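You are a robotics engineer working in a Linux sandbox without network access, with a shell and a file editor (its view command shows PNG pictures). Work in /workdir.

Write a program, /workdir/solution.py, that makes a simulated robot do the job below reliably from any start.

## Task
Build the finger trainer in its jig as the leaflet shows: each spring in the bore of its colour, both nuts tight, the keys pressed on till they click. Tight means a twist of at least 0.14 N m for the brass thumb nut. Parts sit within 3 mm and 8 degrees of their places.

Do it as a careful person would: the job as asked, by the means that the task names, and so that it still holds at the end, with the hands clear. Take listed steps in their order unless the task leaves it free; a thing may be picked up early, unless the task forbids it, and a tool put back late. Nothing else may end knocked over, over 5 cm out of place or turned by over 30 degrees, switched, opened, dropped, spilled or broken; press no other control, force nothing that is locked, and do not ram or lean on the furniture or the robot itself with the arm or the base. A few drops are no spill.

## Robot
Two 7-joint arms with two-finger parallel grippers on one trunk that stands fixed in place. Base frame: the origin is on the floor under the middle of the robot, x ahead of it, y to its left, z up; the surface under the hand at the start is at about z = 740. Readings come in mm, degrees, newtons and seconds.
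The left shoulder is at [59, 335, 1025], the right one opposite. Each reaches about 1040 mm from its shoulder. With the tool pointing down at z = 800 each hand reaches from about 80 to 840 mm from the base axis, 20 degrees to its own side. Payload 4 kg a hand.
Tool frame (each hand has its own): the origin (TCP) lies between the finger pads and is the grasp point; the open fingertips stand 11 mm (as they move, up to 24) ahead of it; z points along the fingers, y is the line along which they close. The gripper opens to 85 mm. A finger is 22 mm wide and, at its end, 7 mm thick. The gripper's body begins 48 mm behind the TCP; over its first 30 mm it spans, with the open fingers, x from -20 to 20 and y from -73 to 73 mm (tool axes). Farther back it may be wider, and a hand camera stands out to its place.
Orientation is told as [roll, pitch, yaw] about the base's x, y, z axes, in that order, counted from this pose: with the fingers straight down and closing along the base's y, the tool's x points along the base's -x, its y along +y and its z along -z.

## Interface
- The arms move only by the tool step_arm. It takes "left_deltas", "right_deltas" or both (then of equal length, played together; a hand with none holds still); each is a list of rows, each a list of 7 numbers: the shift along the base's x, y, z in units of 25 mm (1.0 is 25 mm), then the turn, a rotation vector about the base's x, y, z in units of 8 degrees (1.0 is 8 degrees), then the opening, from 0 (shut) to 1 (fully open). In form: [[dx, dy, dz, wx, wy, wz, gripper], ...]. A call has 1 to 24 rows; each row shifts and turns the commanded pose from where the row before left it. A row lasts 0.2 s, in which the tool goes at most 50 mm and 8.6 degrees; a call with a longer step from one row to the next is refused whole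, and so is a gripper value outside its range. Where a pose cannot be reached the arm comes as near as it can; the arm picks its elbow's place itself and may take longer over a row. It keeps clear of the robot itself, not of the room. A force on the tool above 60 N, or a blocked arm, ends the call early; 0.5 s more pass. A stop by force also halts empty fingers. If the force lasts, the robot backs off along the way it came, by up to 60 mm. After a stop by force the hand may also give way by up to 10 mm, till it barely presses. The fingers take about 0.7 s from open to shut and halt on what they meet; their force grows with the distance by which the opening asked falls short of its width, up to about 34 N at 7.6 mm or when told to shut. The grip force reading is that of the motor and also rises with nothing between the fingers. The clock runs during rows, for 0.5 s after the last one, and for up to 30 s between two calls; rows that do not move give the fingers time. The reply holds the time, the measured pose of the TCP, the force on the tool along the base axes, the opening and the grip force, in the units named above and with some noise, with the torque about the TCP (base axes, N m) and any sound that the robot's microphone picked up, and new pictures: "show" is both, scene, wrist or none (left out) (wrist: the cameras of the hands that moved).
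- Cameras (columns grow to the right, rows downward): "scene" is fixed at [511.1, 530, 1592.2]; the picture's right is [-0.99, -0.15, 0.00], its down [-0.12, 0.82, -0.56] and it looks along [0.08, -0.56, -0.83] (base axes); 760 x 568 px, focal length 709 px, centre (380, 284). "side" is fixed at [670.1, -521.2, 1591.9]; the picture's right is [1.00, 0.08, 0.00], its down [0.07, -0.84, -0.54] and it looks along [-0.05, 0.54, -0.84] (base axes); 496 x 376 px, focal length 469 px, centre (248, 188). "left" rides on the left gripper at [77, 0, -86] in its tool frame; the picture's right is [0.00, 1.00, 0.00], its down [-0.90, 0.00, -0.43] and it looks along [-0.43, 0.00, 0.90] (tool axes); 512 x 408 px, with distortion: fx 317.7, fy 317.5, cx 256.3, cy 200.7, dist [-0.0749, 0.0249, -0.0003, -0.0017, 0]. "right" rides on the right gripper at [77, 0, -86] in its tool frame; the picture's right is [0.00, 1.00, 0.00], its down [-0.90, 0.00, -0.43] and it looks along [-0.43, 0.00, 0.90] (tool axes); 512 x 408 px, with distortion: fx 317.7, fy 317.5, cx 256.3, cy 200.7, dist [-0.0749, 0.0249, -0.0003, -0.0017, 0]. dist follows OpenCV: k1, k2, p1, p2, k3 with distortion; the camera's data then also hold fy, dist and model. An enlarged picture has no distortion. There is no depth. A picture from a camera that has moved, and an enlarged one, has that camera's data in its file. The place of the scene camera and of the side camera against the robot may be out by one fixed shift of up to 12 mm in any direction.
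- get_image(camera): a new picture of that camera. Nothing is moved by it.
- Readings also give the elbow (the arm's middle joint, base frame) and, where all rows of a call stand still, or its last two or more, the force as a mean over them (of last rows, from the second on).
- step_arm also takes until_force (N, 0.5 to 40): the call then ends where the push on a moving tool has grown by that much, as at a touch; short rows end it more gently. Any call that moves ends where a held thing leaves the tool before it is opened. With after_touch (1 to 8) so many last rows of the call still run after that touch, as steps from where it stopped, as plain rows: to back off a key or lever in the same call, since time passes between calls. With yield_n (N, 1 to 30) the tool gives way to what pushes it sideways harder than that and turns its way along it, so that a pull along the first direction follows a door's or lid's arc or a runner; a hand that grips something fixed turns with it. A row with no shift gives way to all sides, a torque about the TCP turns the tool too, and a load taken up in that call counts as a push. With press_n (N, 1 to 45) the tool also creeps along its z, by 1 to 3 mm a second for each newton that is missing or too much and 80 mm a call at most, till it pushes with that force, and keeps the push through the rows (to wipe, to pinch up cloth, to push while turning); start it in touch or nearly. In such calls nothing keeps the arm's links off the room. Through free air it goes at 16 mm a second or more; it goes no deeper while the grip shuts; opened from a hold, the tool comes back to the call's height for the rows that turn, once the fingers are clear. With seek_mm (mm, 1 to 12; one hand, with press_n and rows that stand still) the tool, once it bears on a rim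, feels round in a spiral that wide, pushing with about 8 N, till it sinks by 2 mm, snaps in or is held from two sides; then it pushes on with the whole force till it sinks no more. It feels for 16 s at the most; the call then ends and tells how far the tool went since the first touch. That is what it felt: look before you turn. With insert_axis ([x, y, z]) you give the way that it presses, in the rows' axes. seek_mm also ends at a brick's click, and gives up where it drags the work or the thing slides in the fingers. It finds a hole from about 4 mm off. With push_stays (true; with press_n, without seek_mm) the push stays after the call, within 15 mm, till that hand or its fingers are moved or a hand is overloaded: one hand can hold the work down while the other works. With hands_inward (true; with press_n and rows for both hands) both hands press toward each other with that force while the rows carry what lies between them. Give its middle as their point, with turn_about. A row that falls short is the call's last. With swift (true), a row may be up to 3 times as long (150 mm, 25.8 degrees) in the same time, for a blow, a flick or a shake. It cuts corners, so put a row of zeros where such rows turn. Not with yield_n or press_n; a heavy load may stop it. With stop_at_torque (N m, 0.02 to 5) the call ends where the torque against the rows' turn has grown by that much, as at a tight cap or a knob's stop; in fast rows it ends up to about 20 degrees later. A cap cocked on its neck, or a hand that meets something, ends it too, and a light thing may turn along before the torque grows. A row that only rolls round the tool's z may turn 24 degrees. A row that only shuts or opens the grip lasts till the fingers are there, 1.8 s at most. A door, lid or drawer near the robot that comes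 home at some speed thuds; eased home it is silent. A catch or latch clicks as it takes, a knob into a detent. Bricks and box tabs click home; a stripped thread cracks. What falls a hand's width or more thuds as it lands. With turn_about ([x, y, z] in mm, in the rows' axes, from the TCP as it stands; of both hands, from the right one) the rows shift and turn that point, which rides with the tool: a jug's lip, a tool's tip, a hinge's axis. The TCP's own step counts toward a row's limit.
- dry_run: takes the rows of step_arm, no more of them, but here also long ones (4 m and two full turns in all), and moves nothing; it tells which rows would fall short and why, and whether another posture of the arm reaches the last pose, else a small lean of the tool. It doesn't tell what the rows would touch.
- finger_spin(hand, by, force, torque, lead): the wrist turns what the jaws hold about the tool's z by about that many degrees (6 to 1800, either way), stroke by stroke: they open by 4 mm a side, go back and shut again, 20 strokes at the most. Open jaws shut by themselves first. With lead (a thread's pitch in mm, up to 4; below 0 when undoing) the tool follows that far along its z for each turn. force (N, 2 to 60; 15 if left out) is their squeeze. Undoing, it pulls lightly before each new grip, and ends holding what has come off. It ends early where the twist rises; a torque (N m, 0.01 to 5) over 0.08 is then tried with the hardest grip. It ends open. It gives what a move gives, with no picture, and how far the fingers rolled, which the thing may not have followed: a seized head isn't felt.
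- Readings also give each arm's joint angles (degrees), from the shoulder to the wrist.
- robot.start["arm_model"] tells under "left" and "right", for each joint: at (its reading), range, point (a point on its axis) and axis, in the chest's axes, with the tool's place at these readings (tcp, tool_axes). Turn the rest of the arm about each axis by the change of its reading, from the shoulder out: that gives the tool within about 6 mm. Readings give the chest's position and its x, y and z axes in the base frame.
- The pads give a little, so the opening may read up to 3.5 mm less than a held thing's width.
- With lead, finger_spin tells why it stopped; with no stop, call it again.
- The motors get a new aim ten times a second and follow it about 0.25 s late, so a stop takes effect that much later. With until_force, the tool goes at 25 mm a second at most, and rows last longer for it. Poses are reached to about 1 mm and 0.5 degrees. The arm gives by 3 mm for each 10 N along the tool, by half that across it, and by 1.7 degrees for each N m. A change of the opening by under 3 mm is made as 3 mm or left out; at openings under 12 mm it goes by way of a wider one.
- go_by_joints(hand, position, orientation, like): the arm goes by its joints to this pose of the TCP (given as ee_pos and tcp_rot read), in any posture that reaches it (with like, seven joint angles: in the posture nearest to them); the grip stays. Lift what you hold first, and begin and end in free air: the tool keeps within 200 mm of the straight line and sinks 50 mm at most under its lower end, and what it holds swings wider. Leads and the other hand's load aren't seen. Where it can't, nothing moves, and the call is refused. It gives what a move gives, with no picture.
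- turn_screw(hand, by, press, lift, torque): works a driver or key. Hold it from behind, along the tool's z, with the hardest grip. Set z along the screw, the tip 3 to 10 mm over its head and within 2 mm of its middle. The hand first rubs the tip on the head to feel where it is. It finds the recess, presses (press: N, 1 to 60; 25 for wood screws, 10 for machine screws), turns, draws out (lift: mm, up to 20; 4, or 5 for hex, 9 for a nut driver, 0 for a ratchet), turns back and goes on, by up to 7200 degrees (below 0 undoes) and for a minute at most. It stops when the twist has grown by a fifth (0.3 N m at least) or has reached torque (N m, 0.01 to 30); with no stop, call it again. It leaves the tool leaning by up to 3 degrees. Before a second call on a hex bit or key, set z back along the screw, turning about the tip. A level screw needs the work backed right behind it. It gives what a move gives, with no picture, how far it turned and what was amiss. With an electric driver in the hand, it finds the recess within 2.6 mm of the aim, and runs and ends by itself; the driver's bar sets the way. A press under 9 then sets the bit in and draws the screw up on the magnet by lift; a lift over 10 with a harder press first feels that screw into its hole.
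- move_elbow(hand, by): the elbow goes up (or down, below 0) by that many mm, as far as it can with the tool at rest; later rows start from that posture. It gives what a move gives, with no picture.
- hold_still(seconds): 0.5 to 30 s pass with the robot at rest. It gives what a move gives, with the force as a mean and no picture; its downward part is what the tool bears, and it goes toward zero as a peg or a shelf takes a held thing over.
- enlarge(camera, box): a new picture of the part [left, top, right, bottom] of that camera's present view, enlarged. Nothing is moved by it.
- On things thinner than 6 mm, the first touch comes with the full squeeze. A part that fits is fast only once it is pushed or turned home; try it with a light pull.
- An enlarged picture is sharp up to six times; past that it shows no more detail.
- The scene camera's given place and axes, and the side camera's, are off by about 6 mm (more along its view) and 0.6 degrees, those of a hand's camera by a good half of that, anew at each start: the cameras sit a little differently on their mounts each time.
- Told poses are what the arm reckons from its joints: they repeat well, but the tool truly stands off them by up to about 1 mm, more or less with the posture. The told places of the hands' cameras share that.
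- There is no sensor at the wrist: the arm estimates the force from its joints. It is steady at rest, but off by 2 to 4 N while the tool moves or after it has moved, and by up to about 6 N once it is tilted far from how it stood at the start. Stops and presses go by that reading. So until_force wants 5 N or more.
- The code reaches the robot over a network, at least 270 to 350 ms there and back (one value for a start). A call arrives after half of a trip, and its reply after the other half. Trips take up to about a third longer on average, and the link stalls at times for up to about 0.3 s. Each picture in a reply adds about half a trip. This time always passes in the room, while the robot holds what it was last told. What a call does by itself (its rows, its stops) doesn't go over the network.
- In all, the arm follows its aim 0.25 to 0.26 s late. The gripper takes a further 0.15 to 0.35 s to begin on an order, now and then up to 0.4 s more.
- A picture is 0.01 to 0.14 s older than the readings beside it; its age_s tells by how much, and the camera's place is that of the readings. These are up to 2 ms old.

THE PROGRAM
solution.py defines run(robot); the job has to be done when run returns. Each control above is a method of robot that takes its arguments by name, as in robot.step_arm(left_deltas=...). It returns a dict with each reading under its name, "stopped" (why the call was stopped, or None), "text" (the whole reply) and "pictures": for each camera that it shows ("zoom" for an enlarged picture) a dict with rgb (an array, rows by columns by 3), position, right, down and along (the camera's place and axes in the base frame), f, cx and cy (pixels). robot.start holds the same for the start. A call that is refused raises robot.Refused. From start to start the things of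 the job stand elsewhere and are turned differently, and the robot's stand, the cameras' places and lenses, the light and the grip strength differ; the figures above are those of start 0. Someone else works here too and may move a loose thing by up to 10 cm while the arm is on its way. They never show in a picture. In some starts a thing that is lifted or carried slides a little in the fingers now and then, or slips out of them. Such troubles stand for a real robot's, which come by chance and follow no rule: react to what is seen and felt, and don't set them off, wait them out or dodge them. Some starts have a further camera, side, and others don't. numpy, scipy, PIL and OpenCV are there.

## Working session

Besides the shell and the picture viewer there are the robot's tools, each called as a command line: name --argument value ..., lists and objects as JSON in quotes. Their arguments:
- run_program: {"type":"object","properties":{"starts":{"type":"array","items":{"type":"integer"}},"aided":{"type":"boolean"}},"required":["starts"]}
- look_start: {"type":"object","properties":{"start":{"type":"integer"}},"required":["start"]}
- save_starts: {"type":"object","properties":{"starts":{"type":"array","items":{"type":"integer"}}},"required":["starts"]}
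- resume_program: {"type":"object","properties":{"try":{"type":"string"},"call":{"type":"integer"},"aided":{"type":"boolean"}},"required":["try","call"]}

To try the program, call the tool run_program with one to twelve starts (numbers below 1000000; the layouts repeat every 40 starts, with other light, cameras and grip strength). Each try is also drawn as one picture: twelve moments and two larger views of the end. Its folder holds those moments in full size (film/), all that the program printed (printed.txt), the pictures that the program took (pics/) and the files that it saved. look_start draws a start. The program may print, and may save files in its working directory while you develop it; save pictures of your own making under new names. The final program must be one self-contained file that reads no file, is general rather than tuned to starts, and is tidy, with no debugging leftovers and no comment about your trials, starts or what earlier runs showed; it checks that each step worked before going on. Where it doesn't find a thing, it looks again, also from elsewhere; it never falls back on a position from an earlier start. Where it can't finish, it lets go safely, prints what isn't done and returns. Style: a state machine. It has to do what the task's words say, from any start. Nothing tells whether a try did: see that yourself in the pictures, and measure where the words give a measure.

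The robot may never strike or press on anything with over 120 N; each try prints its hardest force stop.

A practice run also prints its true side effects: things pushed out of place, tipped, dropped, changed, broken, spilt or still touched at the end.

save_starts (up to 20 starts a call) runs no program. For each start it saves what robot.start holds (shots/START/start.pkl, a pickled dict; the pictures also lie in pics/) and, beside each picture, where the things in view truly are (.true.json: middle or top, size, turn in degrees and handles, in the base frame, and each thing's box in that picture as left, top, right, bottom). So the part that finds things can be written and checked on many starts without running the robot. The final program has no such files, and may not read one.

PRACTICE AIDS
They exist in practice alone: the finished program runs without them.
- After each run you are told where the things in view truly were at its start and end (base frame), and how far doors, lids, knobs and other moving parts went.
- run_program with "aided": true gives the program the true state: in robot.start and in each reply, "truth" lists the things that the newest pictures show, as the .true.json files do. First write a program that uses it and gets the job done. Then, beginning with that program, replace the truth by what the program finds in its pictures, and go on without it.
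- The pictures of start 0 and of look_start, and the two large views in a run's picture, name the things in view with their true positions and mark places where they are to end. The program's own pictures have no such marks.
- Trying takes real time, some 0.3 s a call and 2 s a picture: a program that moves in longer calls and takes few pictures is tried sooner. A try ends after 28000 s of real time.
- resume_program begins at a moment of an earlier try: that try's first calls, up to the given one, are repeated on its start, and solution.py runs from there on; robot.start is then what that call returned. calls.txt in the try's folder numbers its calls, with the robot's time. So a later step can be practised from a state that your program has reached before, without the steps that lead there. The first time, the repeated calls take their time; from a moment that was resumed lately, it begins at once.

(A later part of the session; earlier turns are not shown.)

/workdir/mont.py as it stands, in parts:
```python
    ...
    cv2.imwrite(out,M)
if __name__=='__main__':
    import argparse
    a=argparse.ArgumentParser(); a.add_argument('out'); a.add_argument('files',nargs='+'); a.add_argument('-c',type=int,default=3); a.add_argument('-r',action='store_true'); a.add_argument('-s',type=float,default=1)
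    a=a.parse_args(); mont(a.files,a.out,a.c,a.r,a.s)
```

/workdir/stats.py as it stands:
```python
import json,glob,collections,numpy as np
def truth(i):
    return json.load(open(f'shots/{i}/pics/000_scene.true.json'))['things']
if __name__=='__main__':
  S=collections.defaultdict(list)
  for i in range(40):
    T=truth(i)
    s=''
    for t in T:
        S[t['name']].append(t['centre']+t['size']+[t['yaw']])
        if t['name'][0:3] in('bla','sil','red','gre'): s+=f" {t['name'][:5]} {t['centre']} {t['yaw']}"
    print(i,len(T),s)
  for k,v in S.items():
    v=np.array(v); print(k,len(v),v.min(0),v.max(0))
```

View /workdir/view/a.png

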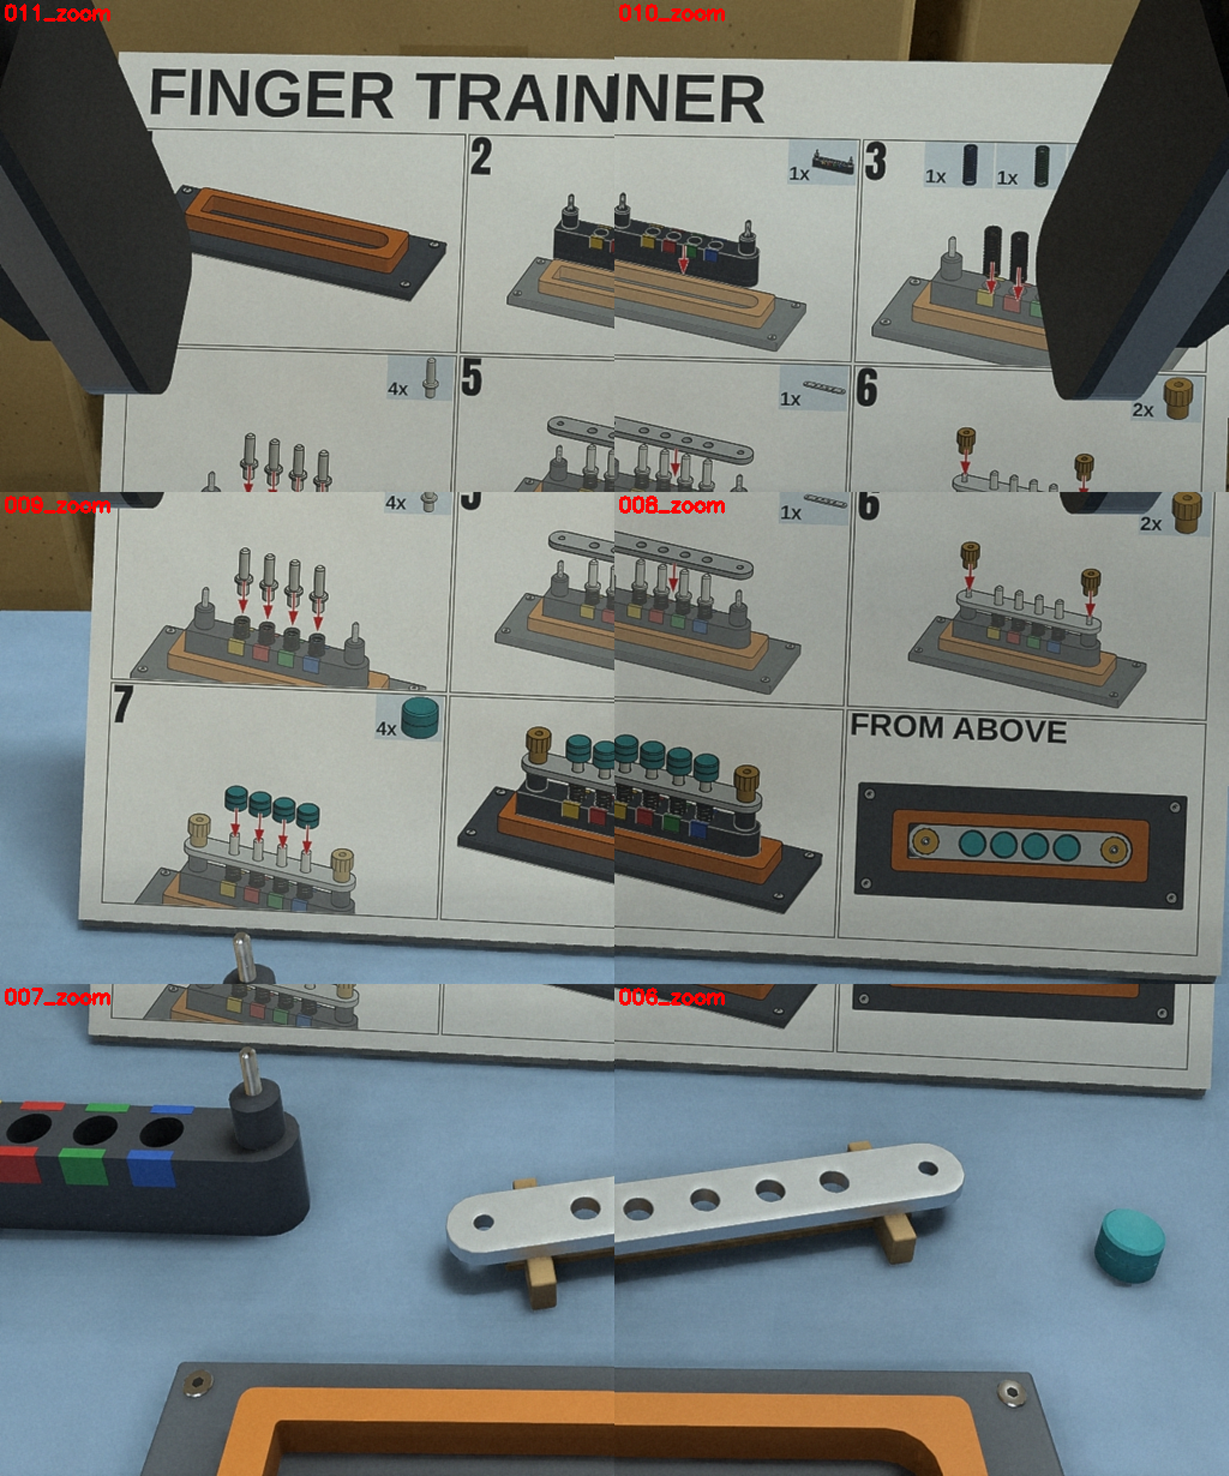

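View /workdir/view/b.png

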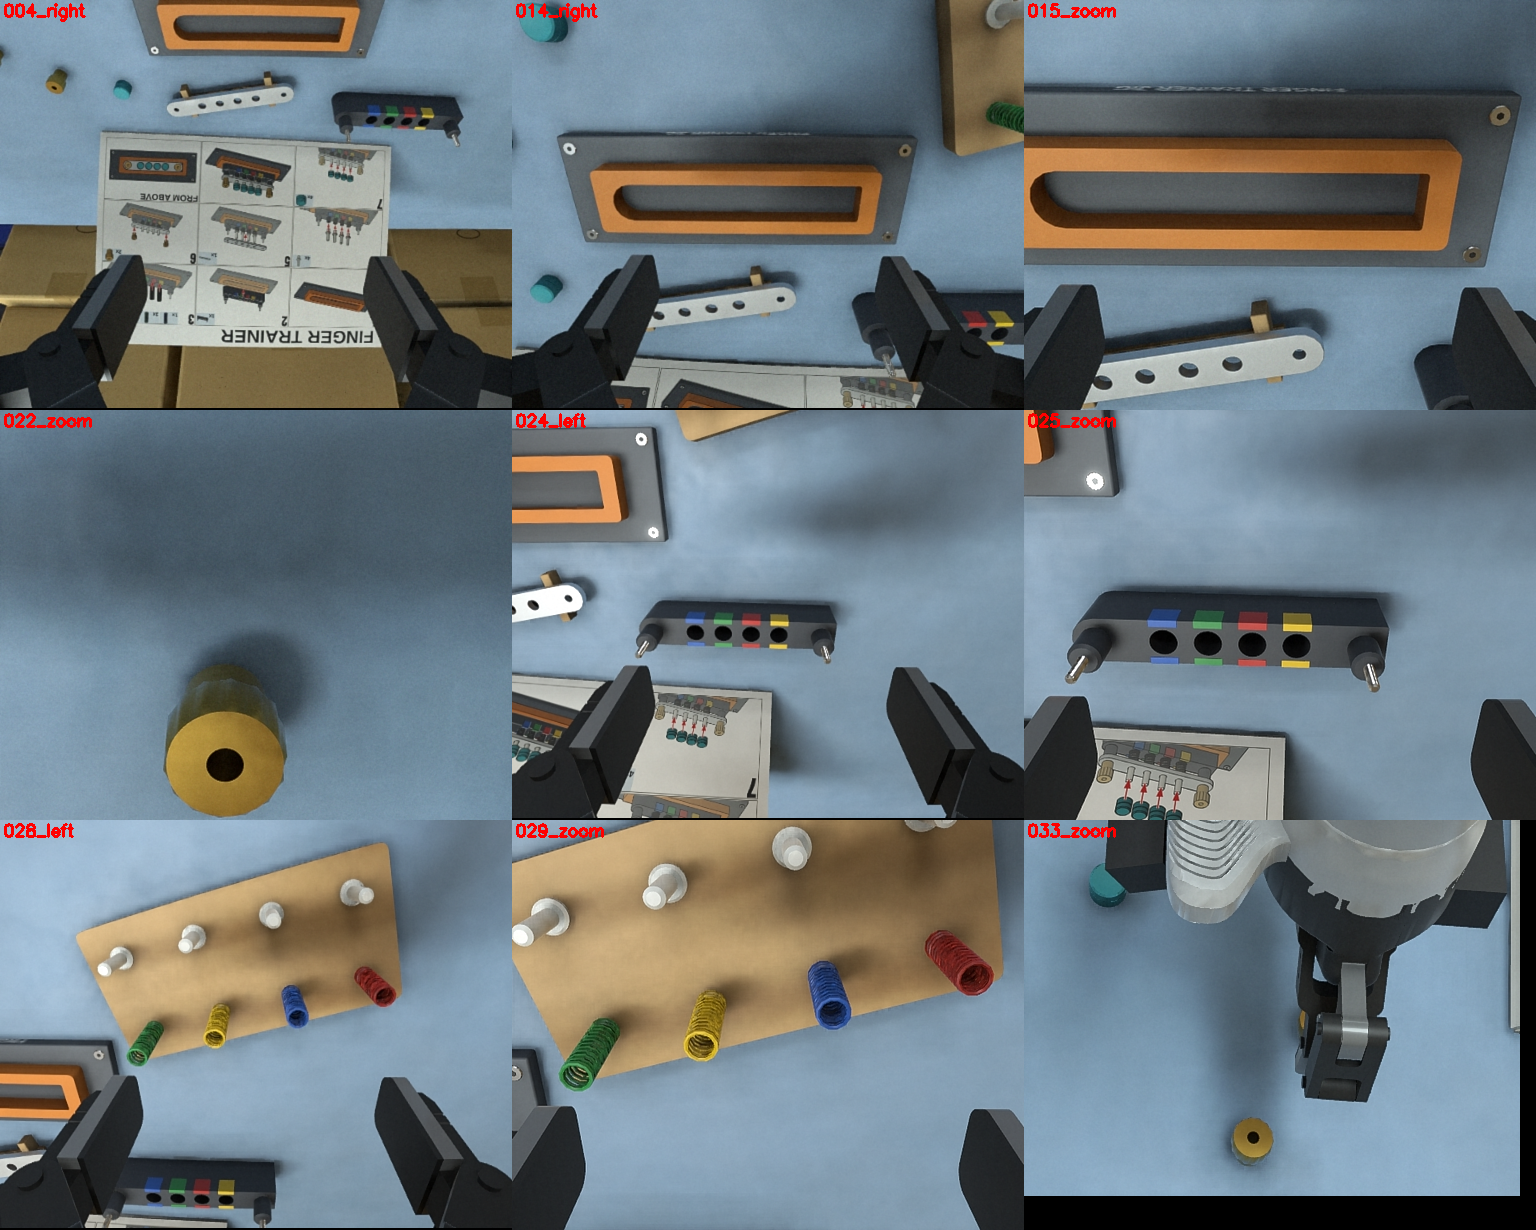

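```bash
cd /workdir; cat > jigs.py <<'EOF'
import pickle,numpy as np,cv2,json
from stats import truth
def proj(p,P):
    d=P-p['position']; z=d@p['along']; x=d@p['right']/z; y=d@p['down']/z
    if 'dist' in p:
        k1,k2,p1,p2,k3=p['dist']; r2=x*x+y*y; f=1+k1*r2+k2*r2*r2
        x,y=x*f+2*p1*x*y+p2*(r2+2*x*x),y*f+p1*(r2+2*y*y)+2*p2*x*y
    return np.stack([p['cx']+p['f']*x,p['cy']+p.get('fy',p['f'])*y],-1)
def ortho(p,z,x0=450,x1=950,y0=-420,y1=470,res=1):
    X,Y=np.meshgrid(np.arange(x0,x1,res),np.arange(y0,y1,res),indexing='ij')
    uv=proj(p,np.stack([X,Y,np.full_like(X,z)],-1).astype(float)).astype(np.float32)
    return cv2.remap(p['rgb'],uv[...,0],uv[...,1],cv2.INTER_LINEAR)
out={}
for i in range(40):
    d=pickle.load(open(f'shots/{i}/start.pkl','rb'))
    res=[]
    for c in ('scene','side'):
        o=ortho(d['pictures'][c],762)
        h=cv2.cvtColor(o,cv2.COLOR_RGB2HSV)
        m=((h[...,0]<16)&(h[...,0]>6)&(h[...,1]>140)&(h[...,2]>90)).astype(np.uint8)
        n,l,st,ce=cv2.connectedComponentsWithStats(m)
        best=None
        for k in range(1,n):
            if st[k,4]<1500: continue
            pts=np.argwhere(l==k).astype(np.float32)
            (cx,cy),(w,hh),a=cv2.minAreaRect(pts)
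            if w<hh: w,hh,a=hh,w,a+90
            if 165<w<200 and 40<hh<70: best=(cx+450,cy-420,(a%180)-180,w,hh)
        if best: res.append(best)
    r=np.mean(res,0); out[i]=list(map(float,r[:3]))
    u=np.array([np.cos(np.radians(r[2])),np.sin(np.radians(r[2]))])
    SL=np.array([59,335]);SR=np.array([59,-335])
    sl=r[:2]-66*u; sr=r[:2]+66*u
    T=truth(i); f=np.array(T[0]['centre'][:2]); pl=np.array(T[1]['centre'][:2])
    nuts=[np.linalg.norm(np.array(t['centre'][:2])-SR).round() for t in T if 'nut' in t['name']]
    keys=max(np.linalg.norm(np.array(t['centre'][:2])-SR).round() for t in T if 'key' in t['name'])
    n=np.linalg.norm
    print(i,len(res),r.round(),'Lstud: L %d R %d  Rstud: L %d R %d  centre L %d R %d frameL %d plateR %d'%(n(sl-SL),n(sl-SR),n(sr-SL),n(sr-SR),n(r[:2]-SL),n(r[:2]-SR),n(f-SL),n(pl-SR)),max(nuts),keys)
json.dump(out,open('jigs.json','w'))
EOF
python3 jigs.py
```

```text
0 2 [705.   0. -90. 184.  44.] Lstud: L 699 R 760  Rstud: L 760 R 700  centre L 727 R 727 frameL 765 plateR 796 718.0 749.0
1 2 [700.  -0. -90. 183.  47.] Lstud: L 695 R 756  Rstud: L 756 R 694  centre L 723 R 723 frameL 803 plateR 829 712.0 748.0
2 2 [705. -11. -90. 176.  48.] Lstud: L 703 R 754  Rstud: L 766 R 695  centre L 732 R 722 frameL 787 plateR 822 671.0 686.0
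3 2 [698.   0. -90. 190.  52.] Lstud: L 693 R 754  Rstud: L 754 R 693  centre L 721 R 721 frameL 842 plateR 766 716.0 655.0
4 2 [694.  -3. -90. 181.  45.] Lstud: L 690 R 749  Rstud: L 752 R 688  centre L 719 R 716 frameL 750 plateR 772 656.0 762.0
5 2 [700.  -1. -90. 187.  47.] Lstud: L 695 R 754  Rstud: L 756 R 694  centre L 723 R 722 frameL 793 plateR 786 613.0 634.0
6 2 [701.  -8. -90. 186.  46.] Lstud: L 698 R 752  Rstud: L 761 R 692  centre L 727 R 720 frameL 809 plateR 767 713.0 652.0
7 2 [702.  12. -90. 184.  45.] Lstud: L 691 R 763  Rstud: L 750 R 701  centre L 719 R 730 frameL 832 plateR 752 708.0 628.0
8 2 [701.  -3. -90. 186.  45.] Lstud: L 696 R 755  Rstud: L 758 R 694  centre L 725 R 722 frameL 785 plateR 777 716.0 664.0
9 1 [694.  -0. -89. 185.  48.] Lstud: L 688 R 749  Rstud: L 751 R 690  centre L 717 R 717 frameL 742 plateR 821 628.0 715.0
10 1 [696.  18. -90. 184.  45.] Lstud: L 685 R 762  Rstud: L 743 R 699  centre L 711 R 728 frameL 810 plateR 822 555.0 724.0
11 2 [697.   2. -90. 183.  44.] Lstud: L 691 R 754  Rstud: L 752 R 693  centre L 719 R 721 frameL 741 plateR 768 577.0 699.0
12 2 [704.  -8. -90. 184.  44.] Lstud: L 702 R 755  Rstud: L 764 R 695  centre L 731 R 723 frameL 798 plateR 795 628.0 711.0
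13 2 [696.   1. -90. 185.  46.] Lstud: L 691 R 753  Rstud: L 752 R 691  centre L 719 R 720 frameL 800 plateR 784 567.0 674.0
14 2 [702.  -3. -90. 187.  48.] Lstud: L 697 R 755  Rstud: L 759 R 695  centre L 726 R 723 frameL 815 plateR 778 732.0 675.0
15 2 [702.  -2. -90. 181.  45.] Lstud: L 697 R 756  Rstud: L 759 R 696  centre L 725 R 723 frameL 776 plateR 782 564.0 698.0
16 2 [704.  -4. -90. 187.  46.] Lstud: L 700 R 757  Rstud: L 761 R 697  centre L 728 R 725 frameL 769 plateR 747 661.0 641.0
17 2 [696. -17. -90. 180.  44.] Lstud: L 698 R 744  Rstud: L 761 R 685  centre L 727 R 712 frameL 778 plateR 763 640.0 650.0
18 2 [695.   4. -90. 182.  45.] Lstud: L 688 R 753  Rstud: L 749 R 691  centre L 716 R 720 frameL 773 plateR 782 588.0 671.0
19 2 [697.  13. -90. 180.  44.] Lstud: L 687 R 760  Rstud: L 747 R 697  centre L 714 R 726 frameL 796 plateR 789 729.0 667.0
20 2 [698.   3. -90. 182.  47.] Lstud: L 691 R 755  Rstud: L 752 R 694  centre L 719 R 722 frameL 729 plateR 810 582.0 743.0
21 2 [702.   8. -90. 187.  46.] Lstud: L 694 R 762  Rstud: L 754 R 700  centre L 721 R 729 frameL 780 plateR 771 629.0 708.0
22 2 [702.   6. -90. 175.  46.] Lstud: L 694 R 760  Rstud: L 754 R 699  centre L 722 R 727 frameL 696 plateR 809 648.0 773.0
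23 2 [695.  -4. -90. 186.  44.] Lstud: L 691 R 749  Rstud: L 753 R 689  centre L 720 R 716 frameL 766 plateR 767 672.0 673.0
24 2 [705.   4. -90. 184.  48.] Lstud: L 698 R 762  Rstud: L 757 R 701  centre L 725 R 729 frameL 833 plateR 780 558.0 715.0
25 2 [708.   5. -90. 188.  50.] Lstud: L 700 R 765  Rstud: L 760 R 704  centre L 728 R 732 frameL 773 plateR 765 719.0 699.0
26 2 [707.  15. -90. 190.  51.] Lstud: L 696 R 769  Rstud: L 753 R 706  centre L 722 R 736 frameL 852 plateR 769 672.0 685.0
27 2 [695.  -5. -90. 182.  46.] Lstud: L 692 R 749  Rstud: L 754 R 688  centre L 721 R 716 frameL 812 plateR 760 667.0 685.0
28 1 [700.  10. -90. 182.  44.] Lstud: L 691 R 761  Rstud: L 750 R 698  centre L 718 R 727 frameL 817 plateR 813 652.0 738.0
29 1 [698.  -2. -89. 182.  46.] Lstud: L 693 R 752  Rstud: L 756 R 693  centre L 722 R 720 frameL 754 plateR 797 570.0 699.0
30 2 [705.  22. -90. 195.  50.] Lstud: L 691 R 771  Rstud: L 749 R 708  centre L 717 R 737 frameL 725 plateR 743 556.0 791.0
31 2 [708.  22. -90. 190.  50.] Lstud: L 694 R 774  Rstud: L 751 R 710  centre L 720 R 740 frameL 717 plateR 788 607.0 613.0
32 2 [703.  -7. -90. 182.  45.] Lstud: L 700 R 754  Rstud: L 762 R 695  centre L 729 R 722 frameL 771 plateR 778 715.0 765.0
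33 1 [696.   2. -90. 180.  44.] Lstud: L 690 R 753  Rstud: L 751 R 692  centre L 718 R 720 frameL 697 plateR 826 670.0 789.0
34 1 [697.  -1. -90. 184.  44.] Lstud: L 692 R 753  Rstud: L 754 R 692  centre L 721 R 720 frameL 792 plateR 758 667.0 640.0
35 2 [701.  -6. -90. 181.  46.] Lstud: L 698 R 753  Rstud: L 760 R 693  centre L 727 R 721 frameL 756 plateR 813 707.0 756.0
36 1 [702.  -0. -90. 176.  44.] Lstud: L 697 R 757  Rstud: L 757 R 696  centre L 724 R 724 frameL 781 plateR 792 586.0 707.0
37 1 [683.  22. -90. 186.  46.] Lstud: L 671 R 753  Rstud: L 730 R 688  centre L 698 R 718 frameL 779 plateR 790 560.0 685.0
38 2 [697.  17. -90. 184.  44.] Lstud: L 686 R 763  Rstud: L 744 R 699  centre L 712 R 729 frameL 789 plateR 784 714.0 721.0
39 1 [688.  -8. -90. 183.  48.] Lstud: L 687 R 741  Rstud: L 750 R 680  centre L 716 R 708 frameL 804 plateR 771 711.0 623.0
```

```bash
cd /workdir; python3 - <<'EOF'
import pickle,numpy as np
from scipy.spatial.transform import Rotation as Rot
R0=np.diag([-1.,1,-1])
for i in range(0,6):
    d=pickle.load(open(f'shots/{i}/start.pkl','rb'))
    for h in ('left','right'):
        R=Rot.from_euler('xyz',d[h+'_tcp_rot'],degrees=True).as_matrix()@R0
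        p=d['pictures'][h]
        print(i,h,d[h+'_tcp_rot'],(R.T@(p['position']-d[h+'_ee_pos'])).round(2),(R.T@p['along']).round(4),(R.T@p['right']).round(4),d[h+'_joint angles'])
import cv2
ims=[]
for i in range(0,12):
    d=pickle.load(open(f'shots/{i}/start.pkl','rb'))
    im=d['pictures']['right']['rgb'][230:408,:,::-1].copy()
    cv2.line(im,(256,0),(256,200),(0,0,255),1); cv2.line(im,(0,26),(512,26),(0,0,255),1)
    ims.append(im)
cv2.imwrite('view/a.png',np.vstack([np.hstack(ims[i:i+3]) for i in range(0,12,3)]))
EOF
cat > devlib.py <<'EOF'
import numpy as np, cv2, pickle, os, time
from scipy.spatial.transform import Rotation as Rot
np.set_printoptions(precision=2,suppress=True,linewidth=200)
R0=np.diag([-1.,1,-1])
def tool_R(rpy): return Rot.from_euler('xyz',rpy,degrees=True).as_matrix()@R0
def rot(axis,deg): 
    a=np.array(axis,float); return Rot.from_rotvec(a/np.linalg.norm(a)*deg,degrees=True).as_matrix()
def ori(yaw,pitch=0,roll=0):
    """yaw about base z; pitch>0 tips the fingers away from the camera side (camera looks flatter); roll about tool x"""
    return rot([0,0,1],yaw)@rot([0,1,0],-pitch)@rot([1,0,0],roll)@R0
KNOWN=('time','_ee_pos','_tcp_rot','_contact_force','_ft_torque','_grip_width','_grip_force','_joint angles','_elbow','chest','allow a turn')
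class B:
    def __init__(s,robot):
        s.r=robot; s.last=robot.start; s.g={h:min(1,robot.start[h+'_grip_width']/85) for h in('left','right')}; s.log=[]
    def pose(s,h): return np.array(s.last[h+'_ee_pos']),tool_R(s.last[h+'_tcp_rot'])
    def note(s,h,tag):
        L=s.last
        extra=[l for l in L['text'].split('\n') if not any(k in l.split(':')[0] for k in KNOWN)]
        print(f"{L['time']:.1f} {h[0]} {tag} -> {L[h+'_ee_pos']} {L[h+'_tcp_rot']} F{L[h+'_contact_force']} T{L[h+'_ft_torque']} w{L[h+'_grip_width']} g{L[h+'_grip_force']}",L['stopped'] or '',' | '.join(extra))
    def rows(s,h,rows,tag='rows',**kw):
        s.last=s.r.step_arm(**{h+'_deltas':[[float(x) for x in r] for r in rows]},**kw); s.note(h,tag)
    def move(s,h,p,R=None,step=30,tail=0,**kw):
        p0,Rc=s.pose(h); d=np.array(p,float)-p0
        if R is None: R=Rc
        w=Rot.from_matrix(R@Rc.T).as_rotvec(degrees=True)
        n=int(max(1,np.ceil(np.linalg.norm(d)/step),np.ceil(np.linalg.norm(w)/7.5)))
        rows=[list(d/n/25)+list(w/n/8)+[s.g[h]]]*n+[[0]*6+[s.g[h]]]*tail
        for i in range(0,len(rows),24):
            s.rows(h,rows[i:i+24],f'move {np.array(p,float)}',**kw)
    def shift(s,h,d,step=30,tail=0,**kw):
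        d=np.array(d,float); n=int(max(1,np.ceil(np.linalg.norm(d)/step)))
        s.rows(h,[list(d/n/25)+[0,0,0,s.g[h]]]*n+[[0]*6+[s.g[h]]]*tail,f'shift {d}',**kw)
    def grip(s,h,mm,n=1):
        s.g[h]=mm/85; s.rows(h,[[0]*6+[s.g[h]]]*n,f'grip {mm}')
    def snap(s,cam,box=None,tag=''):
        r=s.r.get_image(camera=cam) if box is None else s.r.enlarge(camera=cam,box=[int(round(x)) for x in box])
        p=dict(list(r['pictures'].values())[0]); p['cam']=cam; p['tag']=tag
        p['state']={k:v for k,v in s.last.items() if k not in('pictures','text','arm_model','truth')}
        p['truth']=r.get('truth')
        s.log.append(p); return p
    def cam(s,h):
        p,R=s.pose(h); c,sn=0.902,0.4318
        return p+R@np.array([76.5,0,-86.5]),R@np.array([[0,1,0],[-c,0,-sn],[-sn,0,c]]).T
    def zoom(s,h,P,half,tag=''):
        if h in('left','right'): o,C=s.cam(h); f,cx,cy,W,H=317.7,256,201,512,408
        else:
            q=s.r.start['pictures'][h]; o=q['position']; C=np.stack([q['right'],q['down'],q['along']],1); f,cx,cy=q['f'],q['cx'],q['cy']; H,W=q['rgb'].shape[:2]
        q=C.T@(np.array(P,float)-o); u=cx+f*q[0]/q[2]; v=cy+f*q[1]/q[2]; r=max(W/12,f*half/q[2]); rv=r*H/W
        u=np.clip(u,r,W-r); v=np.clip(v,rv,H-rv)
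        return s.snap(h,[max(0,u-r),max(0,v-rv),min(W,u+r),min(H,v+rv)],tag)
    def look(s,h,P,R,dist,up=0):
        """put the camera dist from P with P on its axis (up: degrees above the axis, away from the fingers)"""
        a=np.radians(25.6-up); al=R@np.array([-np.sin(a),0,np.cos(a)])
        s.move(h,np.array(P,float)-dist*al-R@np.array([76.5,0,-86.5]),R,tail=2)
    def save(s): pickle.dump(s.log,open('log.pkl','wb'))
    def truth(s,name): return [t for t in (s.last.get('truth') or s.r.start['truth']) if name in t['name']]
EOF
cat > exp.py <<'EOF'
def run(robot):
    b=B(robot)
    try: go(b)
    finally: b.save()
def go(b):
    print(b.r.start['truth'].keys() if isinstance(b.r.start['truth'],dict) else b.r.start['truth'][:2])
    b.move('right',[450,-380,1000],ori(0))
    h='left'
    for i in range(3): b.shift(h,[0,0,0])
    for i in range(3): b.shift(h,[0.3,0,0])
    b.snap(h,[60,230,260,390],'fing'); b.snap(h,[252,230,452,390],'fing')
    for w in (40,20,0):
        b.grip(h,w); b.snap(h,[156,200,356,360],'fing%d'%w)
    b.grip(h,85)
    J=[700,0,755]
    for yaw,pitch,dist in ((0,0,240),(0,25,250),(-30,15,240),(-60,15,260),(-90,15,260)):
        b.look(h,J,ori(yaw,pitch),dist,up=8)
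        b.snap(h,None,'jig')
        b.zoom(h,[700,60,755],70,'jig');b.zoom(h,[700,-60,755],70,'jig')
    F=[807,170,780]
    for yaw,pitch,dist in ((-45,25,220),(0,10,210),(0,35,200),(30,35,200)):
        b.look(h,F,ori(yaw,pitch),dist,up=8)
        b.zoom(h,F,95,'frame')
        b.zoom(h,[807,215,780],45,'frame');b.zoom(h,[807,125,780],45,'frame')
    for yaw,pitch,dist in ((30,0,170),(0,35,200),(-30,30,200)):
        b.look(h,[600,230,775],ori(yaw,pitch),dist,up=10)
        b.zoom(h,[562,238,770],28,'plunger');b.zoom(h,[614,252,776],30,'spring')
    b.move(h,[450,380,1000],ori(0))
    h='right'
    for yaw,pitch,dist in ((0,10,210),(0,35,200),(30,25,200)):
        b.look(h,[797,-35,755],ori(yaw,pitch),dist,up=8)
        b.zoom(h,[797,-35,755],95,'plate');b.zoom(h,[789,10,755],45,'plate');b.zoom(h,[806,-80,755],45,'plate')
    for yaw,pitch,dist in ((0,0,150),(0,35,220),(30,25,200)):
        b.look(h,[778,-195,755],ori(yaw,pitch),dist,up=8)
        b.zoom(h,[769,-230,752],20,'nut');b.zoom(h,[787,-161,747],20,'key')
EOF
cat devlib.py exp.py > solution.py
```

```text
0 left [0.0, 0.0, 0.0] [ 76.5   0.4 -86.9] [-4.318e-01 -9.000e-04  9.020e-01] [-1.2e-03  1.0e+00  5.0e-04] [-13.2, 32.0, -49.0, 84.5, 24.5, 74.5, 142.0]
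0 right [0.2, -0.1, 0.1] [ 76.65  -0.16 -86.54] [-4.308e-01 -1.000e-04  9.025e-01] [-1.e-03  1.e+00 -3.e-04] [-2.2, 32.6, -40.6, 76.6, 20.9, 78.1, 142.1]
1 left [0.0, 0.0, 0.0] [ 76.1   0.5 -86.6] [-0.4299 -0.0014  0.9029] [-1.5e-03  1.0e+00  8.0e-04] [-6.1, 21.3, -26.4, 85.7, 9.6, 75.2, 158.8]
1 right [0.0, -0.1, -0.1] [ 76.65  -0.63 -87.23] [-4.289e-01  3.000e-04  9.033e-01] [-1.3e-03  1.0e+00 -8.0e-04] [-23.3, 31.6, -63.7, 79.3, 28.1, 85.9, 141.3]
2 left [0.0, -0.1, 0.0] [ 77.35   0.9  -86.84] [-4.299e-01  5.000e-04  9.029e-01] [-9.e-04  1.e+00 -1.e-03] [-10.5, 31.5, -45.6, 83.6, 22.8, 74.4, 142.9]
2 right [0.0, -0.1, 0.0] [ 76.25   0.4  -87.23] [-4.298e-01  7.000e-04  9.029e-01] [-0.0017  1.     -0.0016] [-4.5, 30.8, -41.4, 76.2, 20.1, 80.2, 143.8]
3 left [0.0, -0.1, 0.0] [ 75.85   0.3  -87.03] [-0.4297 -0.0011  0.9029] [-4.0e-04  1.0e+00  1.1e-03] [-20.0, 29.8, -57.1, 79.8, 24.8, 83.5, 143.7]
3 right [0.0, -0.1, 0.0] [ 77.15  -0.3  -86.83] [-4.303e-01  4.000e-04  9.027e-01] [-0.001  1.    -0.001] [-2.1, 20.1, -41.7, 81.3, 13.3, 83.5, 140.7]
4 left [0.0, 0.0, 0.0] [ 77.5  -0.2 -86.5] [-4.299e-01  2.000e-04  9.029e-01] [ 2.e-04  1.e+00 -2.e-04] [-41.4, 4.7, 8.0, 93.2, -0.6, 82.2, -130.6]
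4 right [0.2, 0.0, -0.1] [ 76.4    0.37 -86.7 ] [-4.300e-01  4.000e-04  9.028e-01] [1.1e-03 1.0e+00 2.0e-04] [-14.7, 31.2, -51.4, 81.9, 24.2, 78.4, 142.5]
5 left [0.0, -0.1, -0.1] [ 76.35   0.77 -87.03] [-0.4303  0.0011  0.9027] [-9.0e-04  1.0e+00 -1.6e-03] [-30.7, 29.1, -60.5, 92.7, 26.2, 73.6, 145.9]
5 right [0.0, -0.1, -0.1] [ 76.35  -0.63 -86.83] [-0.4295  0.0012  0.9032] [ 0.      1.     -0.0013] [-17.7, 28.9, -52.9, 80.2, 22.9, 82.0, 145.1]
```

View /workdir/view/a.png

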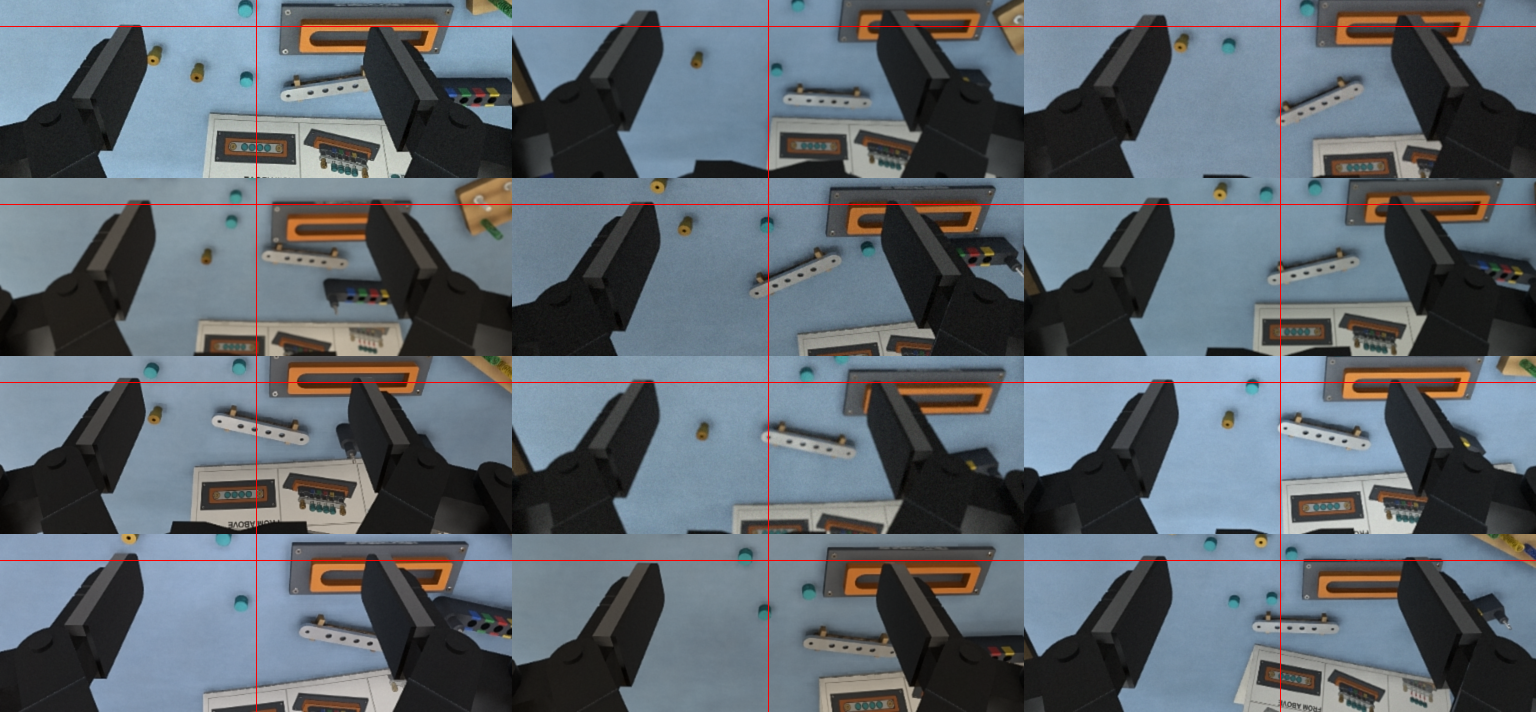

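run_program --starts '[0]' --aided true

```text
start 0: the program ran to its end; ended at 88 s after 83 calls; force stops 0; side effects: none; picture: runs/004_start0/film.png
truly, at the start (base frame, mm): black trainer frame middle [807.0, 170.0, 775.0], turned -91.0 degrees; silver guide plate middle [797.0, -35.0, 755.0], turned -79.0 degrees; yellow spring middle [628.0, 204.0, 776.0], turned -74.0 degrees; white plunger middle [549.0, 286.0, 765.0], turned -74.0 degrees; red spring middle [601.0, 300.0, 776.0], turned -74.0 degrees; white plunger middle [562.0, 238.0, 765.0], turned -74.0 degrees; green spring middle [642.0, 156.0, 776.0], turned -74.0 degrees; white plunger middle [576.0, 190.0, 765.0], turned -74.0 degrees; blue spring middle [614.0, 252.0, 776.0], turned -74.0 degrees; white plunger middle [590.0, 141.0, 765.0], turned -74.0 degrees; teal finger key middle [596.0, -106.0, 747.0], turned -119.0 degrees; teal finger key middle [558.0, -187.0, 747.0], turned -97.0 degrees; teal finger key middle [665.0, -162.0, 747.0], turned -90.0 degrees; teal finger key middle [787.0, -161.0, 747.0], turned -117.0 degrees; brass thumb nut middle [769.0, -230.0, 752.0], turned -82.0 degrees; brass thumb nut middle [739.0, -288.0, 752.0], turned -107.0 degrees
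truly, at the end (base frame, mm): black trainer frame middle [807.0, 170.0, 775.0], turned -91.0 degrees; silver guide plate middle [797.0, -35.0, 755.0], turned -79.0 degrees; yellow spring middle [628.0, 204.0, 776.0], turned -74.0 degrees; white plunger middle [549.0, 286.0, 765.0], turned -74.0 degrees; red spring middle [601.0, 300.0, 776.0], turned -74.0 degrees; white plunger middle [562.0, 238.0, 765.0], turned -74.0 degrees; green spring middle [642.0, 156.0, 776.0], turned -74.0 degrees; white plunger middle [576.0, 190.0, 765.0], turned -74.0 degrees; blue spring middle [614.0, 252.0, 776.0], turned -74.0 degrees; white plunger middle [590.0, 141.0, 765.0], turned -74.0 degrees; teal finger key middle [596.0, -106.0, 747.0], turned -119.0 degrees; teal finger key middle [558.0, -187.0, 747.0], turned -97.0 degrees; teal finger key middle [665.0, -162.0, 747.0], turned -90.0 degrees; teal finger key middle [787.0, -161.0, 747.0], turned -117.0 degrees; brass thumb nut middle [769.0, -230.0, 752.0], turned -82.0 degrees; brass thumb nut middle [739.0, -288.0, 752.0], turned -107.0 degrees
0.2, -1.9, 0.5] T[0.35, -0.08, 0.27] w85.1 g0.0  left_mean force: [0.06, -1.8, 0.45] | right_mean force: [0.53, -0.52, -0.24]
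49.2 l move [766.64 146.7  874.5 ] -> [766.1, 146.3, 875.2] [0.2, -35.4, 29.8] F[-1.3, -1.5, 1.4] T[0.12, -0.2, 0.22] w85.1 g0.1  left_mean force: [-1.28, -1.28, 0.91] | right_mean force: [0.46, -0.94, -0.03]
53.1 l move [626.66 245.39 852.24] -> [627.5, 246.0, 852.6] [0.1, 0.2, 29.7] F[0.1, -1.5, 1.6] T[0.3, -0.05, -0.04] w85.1 g0.1  left_mean force: [-0.18, -1.37, 1.73] | right_mean force: [0.65, -0.98, -0.07]
56.7 l move [557.73 230.   874.97] -> [557.3, 229.2, 874.5] [-0.2, -35.2, 0.4] F[1.7, -1.0, 0.3] T[0.35, -0.01, 0.16] w85.1 g0.0  left_mean force: [1.56, -1.05, 0.22] | right_mean force: [-0.1, -0.87, -0.1]
59.8 l move [571.08 246.7  878.27] -> [571.5, 246.7, 878.4] [-0.2, -30.1, -29.9] F[-2.7, -3.6, -0.3] T[0.61, -0.5, 0.41] w85.1 g0.0  left_mean force: [-2.44, -3.46, -0.33] | right_mean force: [0.44, -0.45, -0.8]
63.2 l move [ 450.  380. 1000.] -> [449.1, 380.5, 1000.8] [0.1, 0.3, -0.1] F[0.5, -2.0, 0.3] T[0.34, 0.06, -0.02] w85.1 g0.0  
68.0 r move [790.07 -35.   869.2 ] -> [774.0, -48.7, 873.1] [0.0, -9.9, -0.2] F[-0.8, -0.5, 1.3] T[0.11, -0.29, -0.2] w85.1 g0.0  right hand out of reach, approached as far as the arm can: row 17 (row 17: joint 4 at its end (1 is at the shoulder); short by 22.0 mm and 0.0 degrees)
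72.0 r move [750.4 -35.  849.5] -> [751.3, -35.4, 850.1] [0.3, -34.9, -0.2] F[0.4, -0.1, -0.2] T[0.35, -0.11, -0.16] w85.1 g0.0  left_mean force: [-0.71, -1.53, 0.27] | right_mean force: [0.77, -0.36, -0.43]
75.7 r move [771.46 -49.74 856.15] -> [771.1, -50.2, 856.3] [0.0, -25.3, 30.1] F[0.0, 0.0, -0.1] T[0.04, 0.06, -0.15] w85.1 g0.1  left_mean force: [-0.4, -1.7, 0.68] | right_mean force: [0.05, -0.4, -0.28]
79.3 r move [ 809.14 -195.    811.48] -> [799.5, -160.5, 821.8] [1.0, -5.8, 7.1] F[0.0, -0.4, 0.9] T[0.12, -0.03, -0.06] w85.1 g0.0  right hand out of reach, approached as far as the arm can: row 5 (row 5: joint 4, 7 at its end (1 is at the shoulder); short by 11.0 mm and 3.0 degrees)
83.3 r move [ 715.51 -195.    861.64] -> [715.0, -195.2, 861.5] [0.1, -34.9, 0.0] F[-0.1, -0.3, -0.5] T[-0.1, -0.15, -0.11] w85.1 g0.1  left_mean force: [-0.06, -1.68, 0.24] | right_mean force: [0.4, -0.82, -0.34]
86.7 r move [ 752.46 -209.74  856.15] -> [753.4, -209.8, 855.8] [-0.2, -24.8, 29.7] F[-0.2, -1.0, -0.7] T[0.29, -0.12, -0.18] w85.1 g0.0  left_mean force: [0.13, -1.46, -0.54] | right_mean force: [0.14, -0.92, 0.21]
```

```bash
cd /workdir; sed -i "s/'chest','allow a turn'/'chest','allow a turn','mean force'/" devlib.py; head -14 runs/004_start0/printed.txt | cut -c1-330; cat > lm.py <<'EOF'
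import sys,pickle,cv2,numpy as np
def lm(run,sel,out,cols=3,scale=1.0,rot=False):
    L=pickle.load(open(f'{run}/log.pkl','rb'))
    idx=[i for i,p in enumerate(L) if (i in sel if isinstance(sel,(list,range)) else any(p['tag'].startswith(s) for s in sel.split(',')))]
    ims=[]
    for i in idx:
        im=L[i]['rgb'][:,:,::-1]
        if rot: im=im[::-1,::-1]
        s=min(1,410/im.shape[0],512/im.shape[1])
        if s<1: im=cv2.resize(im,None,fx=s,fy=s,interpolation=cv2.INTER_AREA)
        c=np.zeros((410,512,3),np.uint8); c[:im.shape[0],:im.shape[1]]=im[:410,:512]
        cv2.putText(c,f"{i} {L[i]['tag']}",(3,18),0,0.6,(0,0,255),2); ims.append(c)
    while len(ims)%cols: ims.append(np.zeros_like(ims[0]))
    M=np.vstack([np.hstack(ims[i:i+cols]) for i in range(0,len(ims),cols)])
    if scale!=1: M=cv2.resize(M,None,fx=scale,fy=scale,interpolation=cv2.INTER_AREA if scale<1 else cv2.INTER_CUBIC)
    cv2.imwrite(out,M); print(idx)
if __name__=='__main__':
    import argparse,glob
    a=argparse.ArgumentParser(); a.add_argument('run'); a.add_argument('sel'); a.add_argument('-o',default='view/a.png'); a.add_argument('-c',type=int,default=3); a.add_argument('-s',type=float,default=1); a.add_argument('-r',action='store_true')
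    a=a.parse_args(); run=glob.glob(f'runs/{a.run}*')[0]
    sel=eval('list('+a.sel+')') if a.sel[0] in '[' or a.sel.startswith('range') else a.sel
    lm(run,sel,a.o,a.c,a.s,a.r)
EOF
python3 lm.py 004 plunger,spring,nut,key -c 4 -r -s 0.85; python3 lm.py 004 "[0,1,2,3,4,26,27,28,41]" -o view/b.png -s 0.85; python3 - <<'EOF'
import pickle,numpy as np
from devlib import *
L=pickle.load(open('runs/004_start0/log.pkl','rb'))
for i,p in enumerate(L):
    if i%3: continue
    h=p['cam']; st=p['state']; R=tool_R(st[h+'_tcp_rot'])
    print(i,p['tag'],h,R.T@(p['position']-st[h+'_ee_pos']),1000*R.T@p['along'],1000*R.T@p['right'],p['f'])
EOF
```

```text
[{'name': 'black trainer frame', 'centre': [807.0, 170.0, 775.0], 'size': [156.0, 24.0, 70.0], 'yaw': -91.0, 'tilt': 0, 'foot_top_z': [740.0, 810.0]}, {'name': 'silver guide plate', 'centre': [797.0, -35.0, 755.0], 'size': [156.0, 24.0, 6.0], 'yaw': -79.0, 'tilt': 0, 'foot_top_z': [752.0, 758.0]}]
2.7 r move [ 450. -380. 1000.] -> [449.9, -379.7, 999.9] [0.2, -0.2, 0.1] F[1.0, -0.6, -0.7] T[0.29, 0.25, -0.14] w85.1 g0.0  
3.7 l shift [0. 0. 0.] -> [507.6, 195.2, 993.6] [0.0, 0.0, 0.0] F[-0.6, -0.8, 1.0] T[0.17, -0.11, -0.03] w85.1 g0.1  left_mean force: [-0.63, -0.8, 1.0] | right_mean force: [0.91, -0.62, -0.48]
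4.7 l shift [0. 0. 0.] -> [507.6, 195.2, 993.6] [0.0, 0.0, 0.0] F[-0.6, -0.8, 1.0] T[0.17, -0.11, -0.03] w85.1 g0.0  left_mean force: [-0.62, -0.79, 1.01] | right_mean force: [0.9, -0.64, -0.47]
5.8 l shift [0. 0. 0.] -> [507.6, 195.2, 993.6] [0.0, 0.0, 0.0] F[-0.6, -0.8, 1.0] T[0.16, -0.11, -0.03] w85.1 g0.1  left_mean force: [-0.62, -0.79, 0.99] | right_mean force: [0.92, -0.63, -0.43]
6.8 l shift [0.3 0.  0. ] -> [507.6, 195.2, 993.6] [0.0, 0.0, 0.0] F[-0.6, -0.8, 1.0] T[0.16, -0.11, -0.02] w85.1 g0.1  
7.8 l shift [0.3 0.  0. ] -> [507.6, 195.2, 993.6] [0.0, 0.0, 0.0] F[-0.6, -0.8, 1.0] T[0.16, -0.1, -0.03] w85.1 g0.1  
8.8 l shift [0.3 0.  0. ] -> [508.3, 195.3, 993.5] [0.0, 0.0, 0.0] F[-0.7, -1.0, 0.2] T[0.21, -0.15, -0.02] w85.1 g0.0  
11.4 l grip 40 -> [508.3, 195.3, 993.6] [0.0, 0.0, 0.0] F[-0.7, -0.9, 0.3] T[0.21, -0.12, -0.02] w40.1 g0.1  left_mean force: [-0.7, -0.95, 0.26] | right_mean force: [0.94, -0.72, -0.42]
13.3 l grip 20 -> [508.3, 195.3, 993.6] [0.0, 0.0, 0.0] F[-0.7, -0.9, 0.3] T[0.2, -0.14, -0.02] w19.9 g0.0  left_mean force: [-0.71, -0.95, 0.26] | right_mean force: [0.91, -0.71, -0.39]
15.2 l grip 0 -> [508.3, 195.3, 993.6] [0.0, 0.0, 0.0] F[-0.7, -1.0, 0.2] T[0.2, -0.13, -0.02] w0.0 g27.0  left_mean force: [-0.68, -0.97, 0.26] | right_mean force: [0.92, -0.68, -0.39]
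17.5 l grip 85 -> [508.3, 195.3, 993.6] [0.0, 0.0, 0.0] F[-0.7, -1.0, 0.3] T[0.22, -0.13, -0.01] w85.1 g0.0  left_mean force: [-0.71, -0.97, 0.28] | right_mean force: [0.94, -0.64, -0.37]
20.8 l move [703.93   0.   897.27] -> [695.6, 7.2, 900.0] [0.0, -0.3, 0.0] F[-1.0, -0.6, 0.6] T[0.29, -0.18, 0.05] w85.1 g0.0  left hand out of reach, approached as far as the arm can: row 10 (row 10: joint 4 at its end (1 is at the shoulder); short by 11.0 mm and 0.0 degrees)
24.9 l move [636.67   0.   892.96] -> [638.0, 0.5, 893.3] [-0.4, -25.0, 0.2] F[-1.6, -1.0, -0.1] T[0.34, -0.3, 0.14] w85.1 g0.1  left_mean force: [-0.98, -1.26, -0.07] | right_mean force: [1.22, -1.09, 0.62]
[32, 33, 34, 35, 36, 37, 47, 48, 49, 50, 51, 52]
[0, 1, 2, 3, 4, 26, 27, 28, 41]
0 fing left [ 76.    0.2 -86.6] [-431.5   -0.8  902.1] [  -1.2 1000.     0.4] 772.1
3 fing20 left [ 76.1   0.3 -86.6] [-431.7   -0.7  902. ] [  -1.2 1000.     0.3] 792.1
6 jig left [ 76.15   0.3  -87.  ] [-431.48   -0.7   902.07] [  -1.4  1000.      0.21] 868.2
9 jig left [ 76.04   0.17 -86.33] [-430.02   -0.29  902.85] [  -0.14 1000.02    0.26] 877.3
12 jig left [ 76.18   0.6  -86.94] [-430.95    1.18  902.34] [   0.1  1000.01   -1.21] 772.0
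15 jig left [ 76.06   0.29 -86.92] [-429.82    0.47  902.95] [  -2.36 1000.     -1.73] 777.4
18 jig left [ 76.51   0.67 -86.45] [-431.31   -0.05  902.28] [ -0.56 999.93  -0.26] 778.1
21 frame left [ 76.21   0.55 -86.93] [-430.9     1.99  902.48] [   0.42 1000.02   -2.01] 864.6
24 frame left [ 76.1    0.25 -86.88] [-431.73   -0.68  902.08] [  -2.02 1000.03   -0.18] 1152.6
27 frame left [ 75.32  -0.32 -86.56] [-429.93    0.35  902.88] [  -0.7  1000.01   -0.76] 1095.4
30 frame left [ 75.97  -0.24 -86.01] [-430.54   -1.47  902.56] [ -1.04 999.98   1.16] 1222.4
33 spring left [ 76.38  -0.43 -86.53] [-430.7    -0.81  902.5 ] [ -0.84 999.94   0.54] 1496.6
36 plunger left [ 76.1    0.59 -86.42] [-430.73   -0.9   902.53] [  -1.49 1000.03    0.38] 1498.6
39 plate right [ 76.6   -0.62 -86.86] [-431.32   -0.58  902.19] [  -0.99 1000.01    0.17] 1189.1
42 plate right [ 76.46  -0.54 -86.51] [-429.41   -1.8   903.11] [  -1.34 1000.01    1.41] 1055.8
45 plate right [ 76.84  -0.05 -86.87] [-430.75   -0.17  902.55] [  -0.23 1000.02    0.11] 1172.0
48 key right [ 76.79  -0.27 -86.82] [-430.71   -1.88  902.55] [  -1.21 1000.04    1.49] 1903.8
51 nut right [ 76.76  -0.18 -87.02] [-431.08   -0.32  902.34] [ -0.52 999.98   0.17] 1865.8
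```

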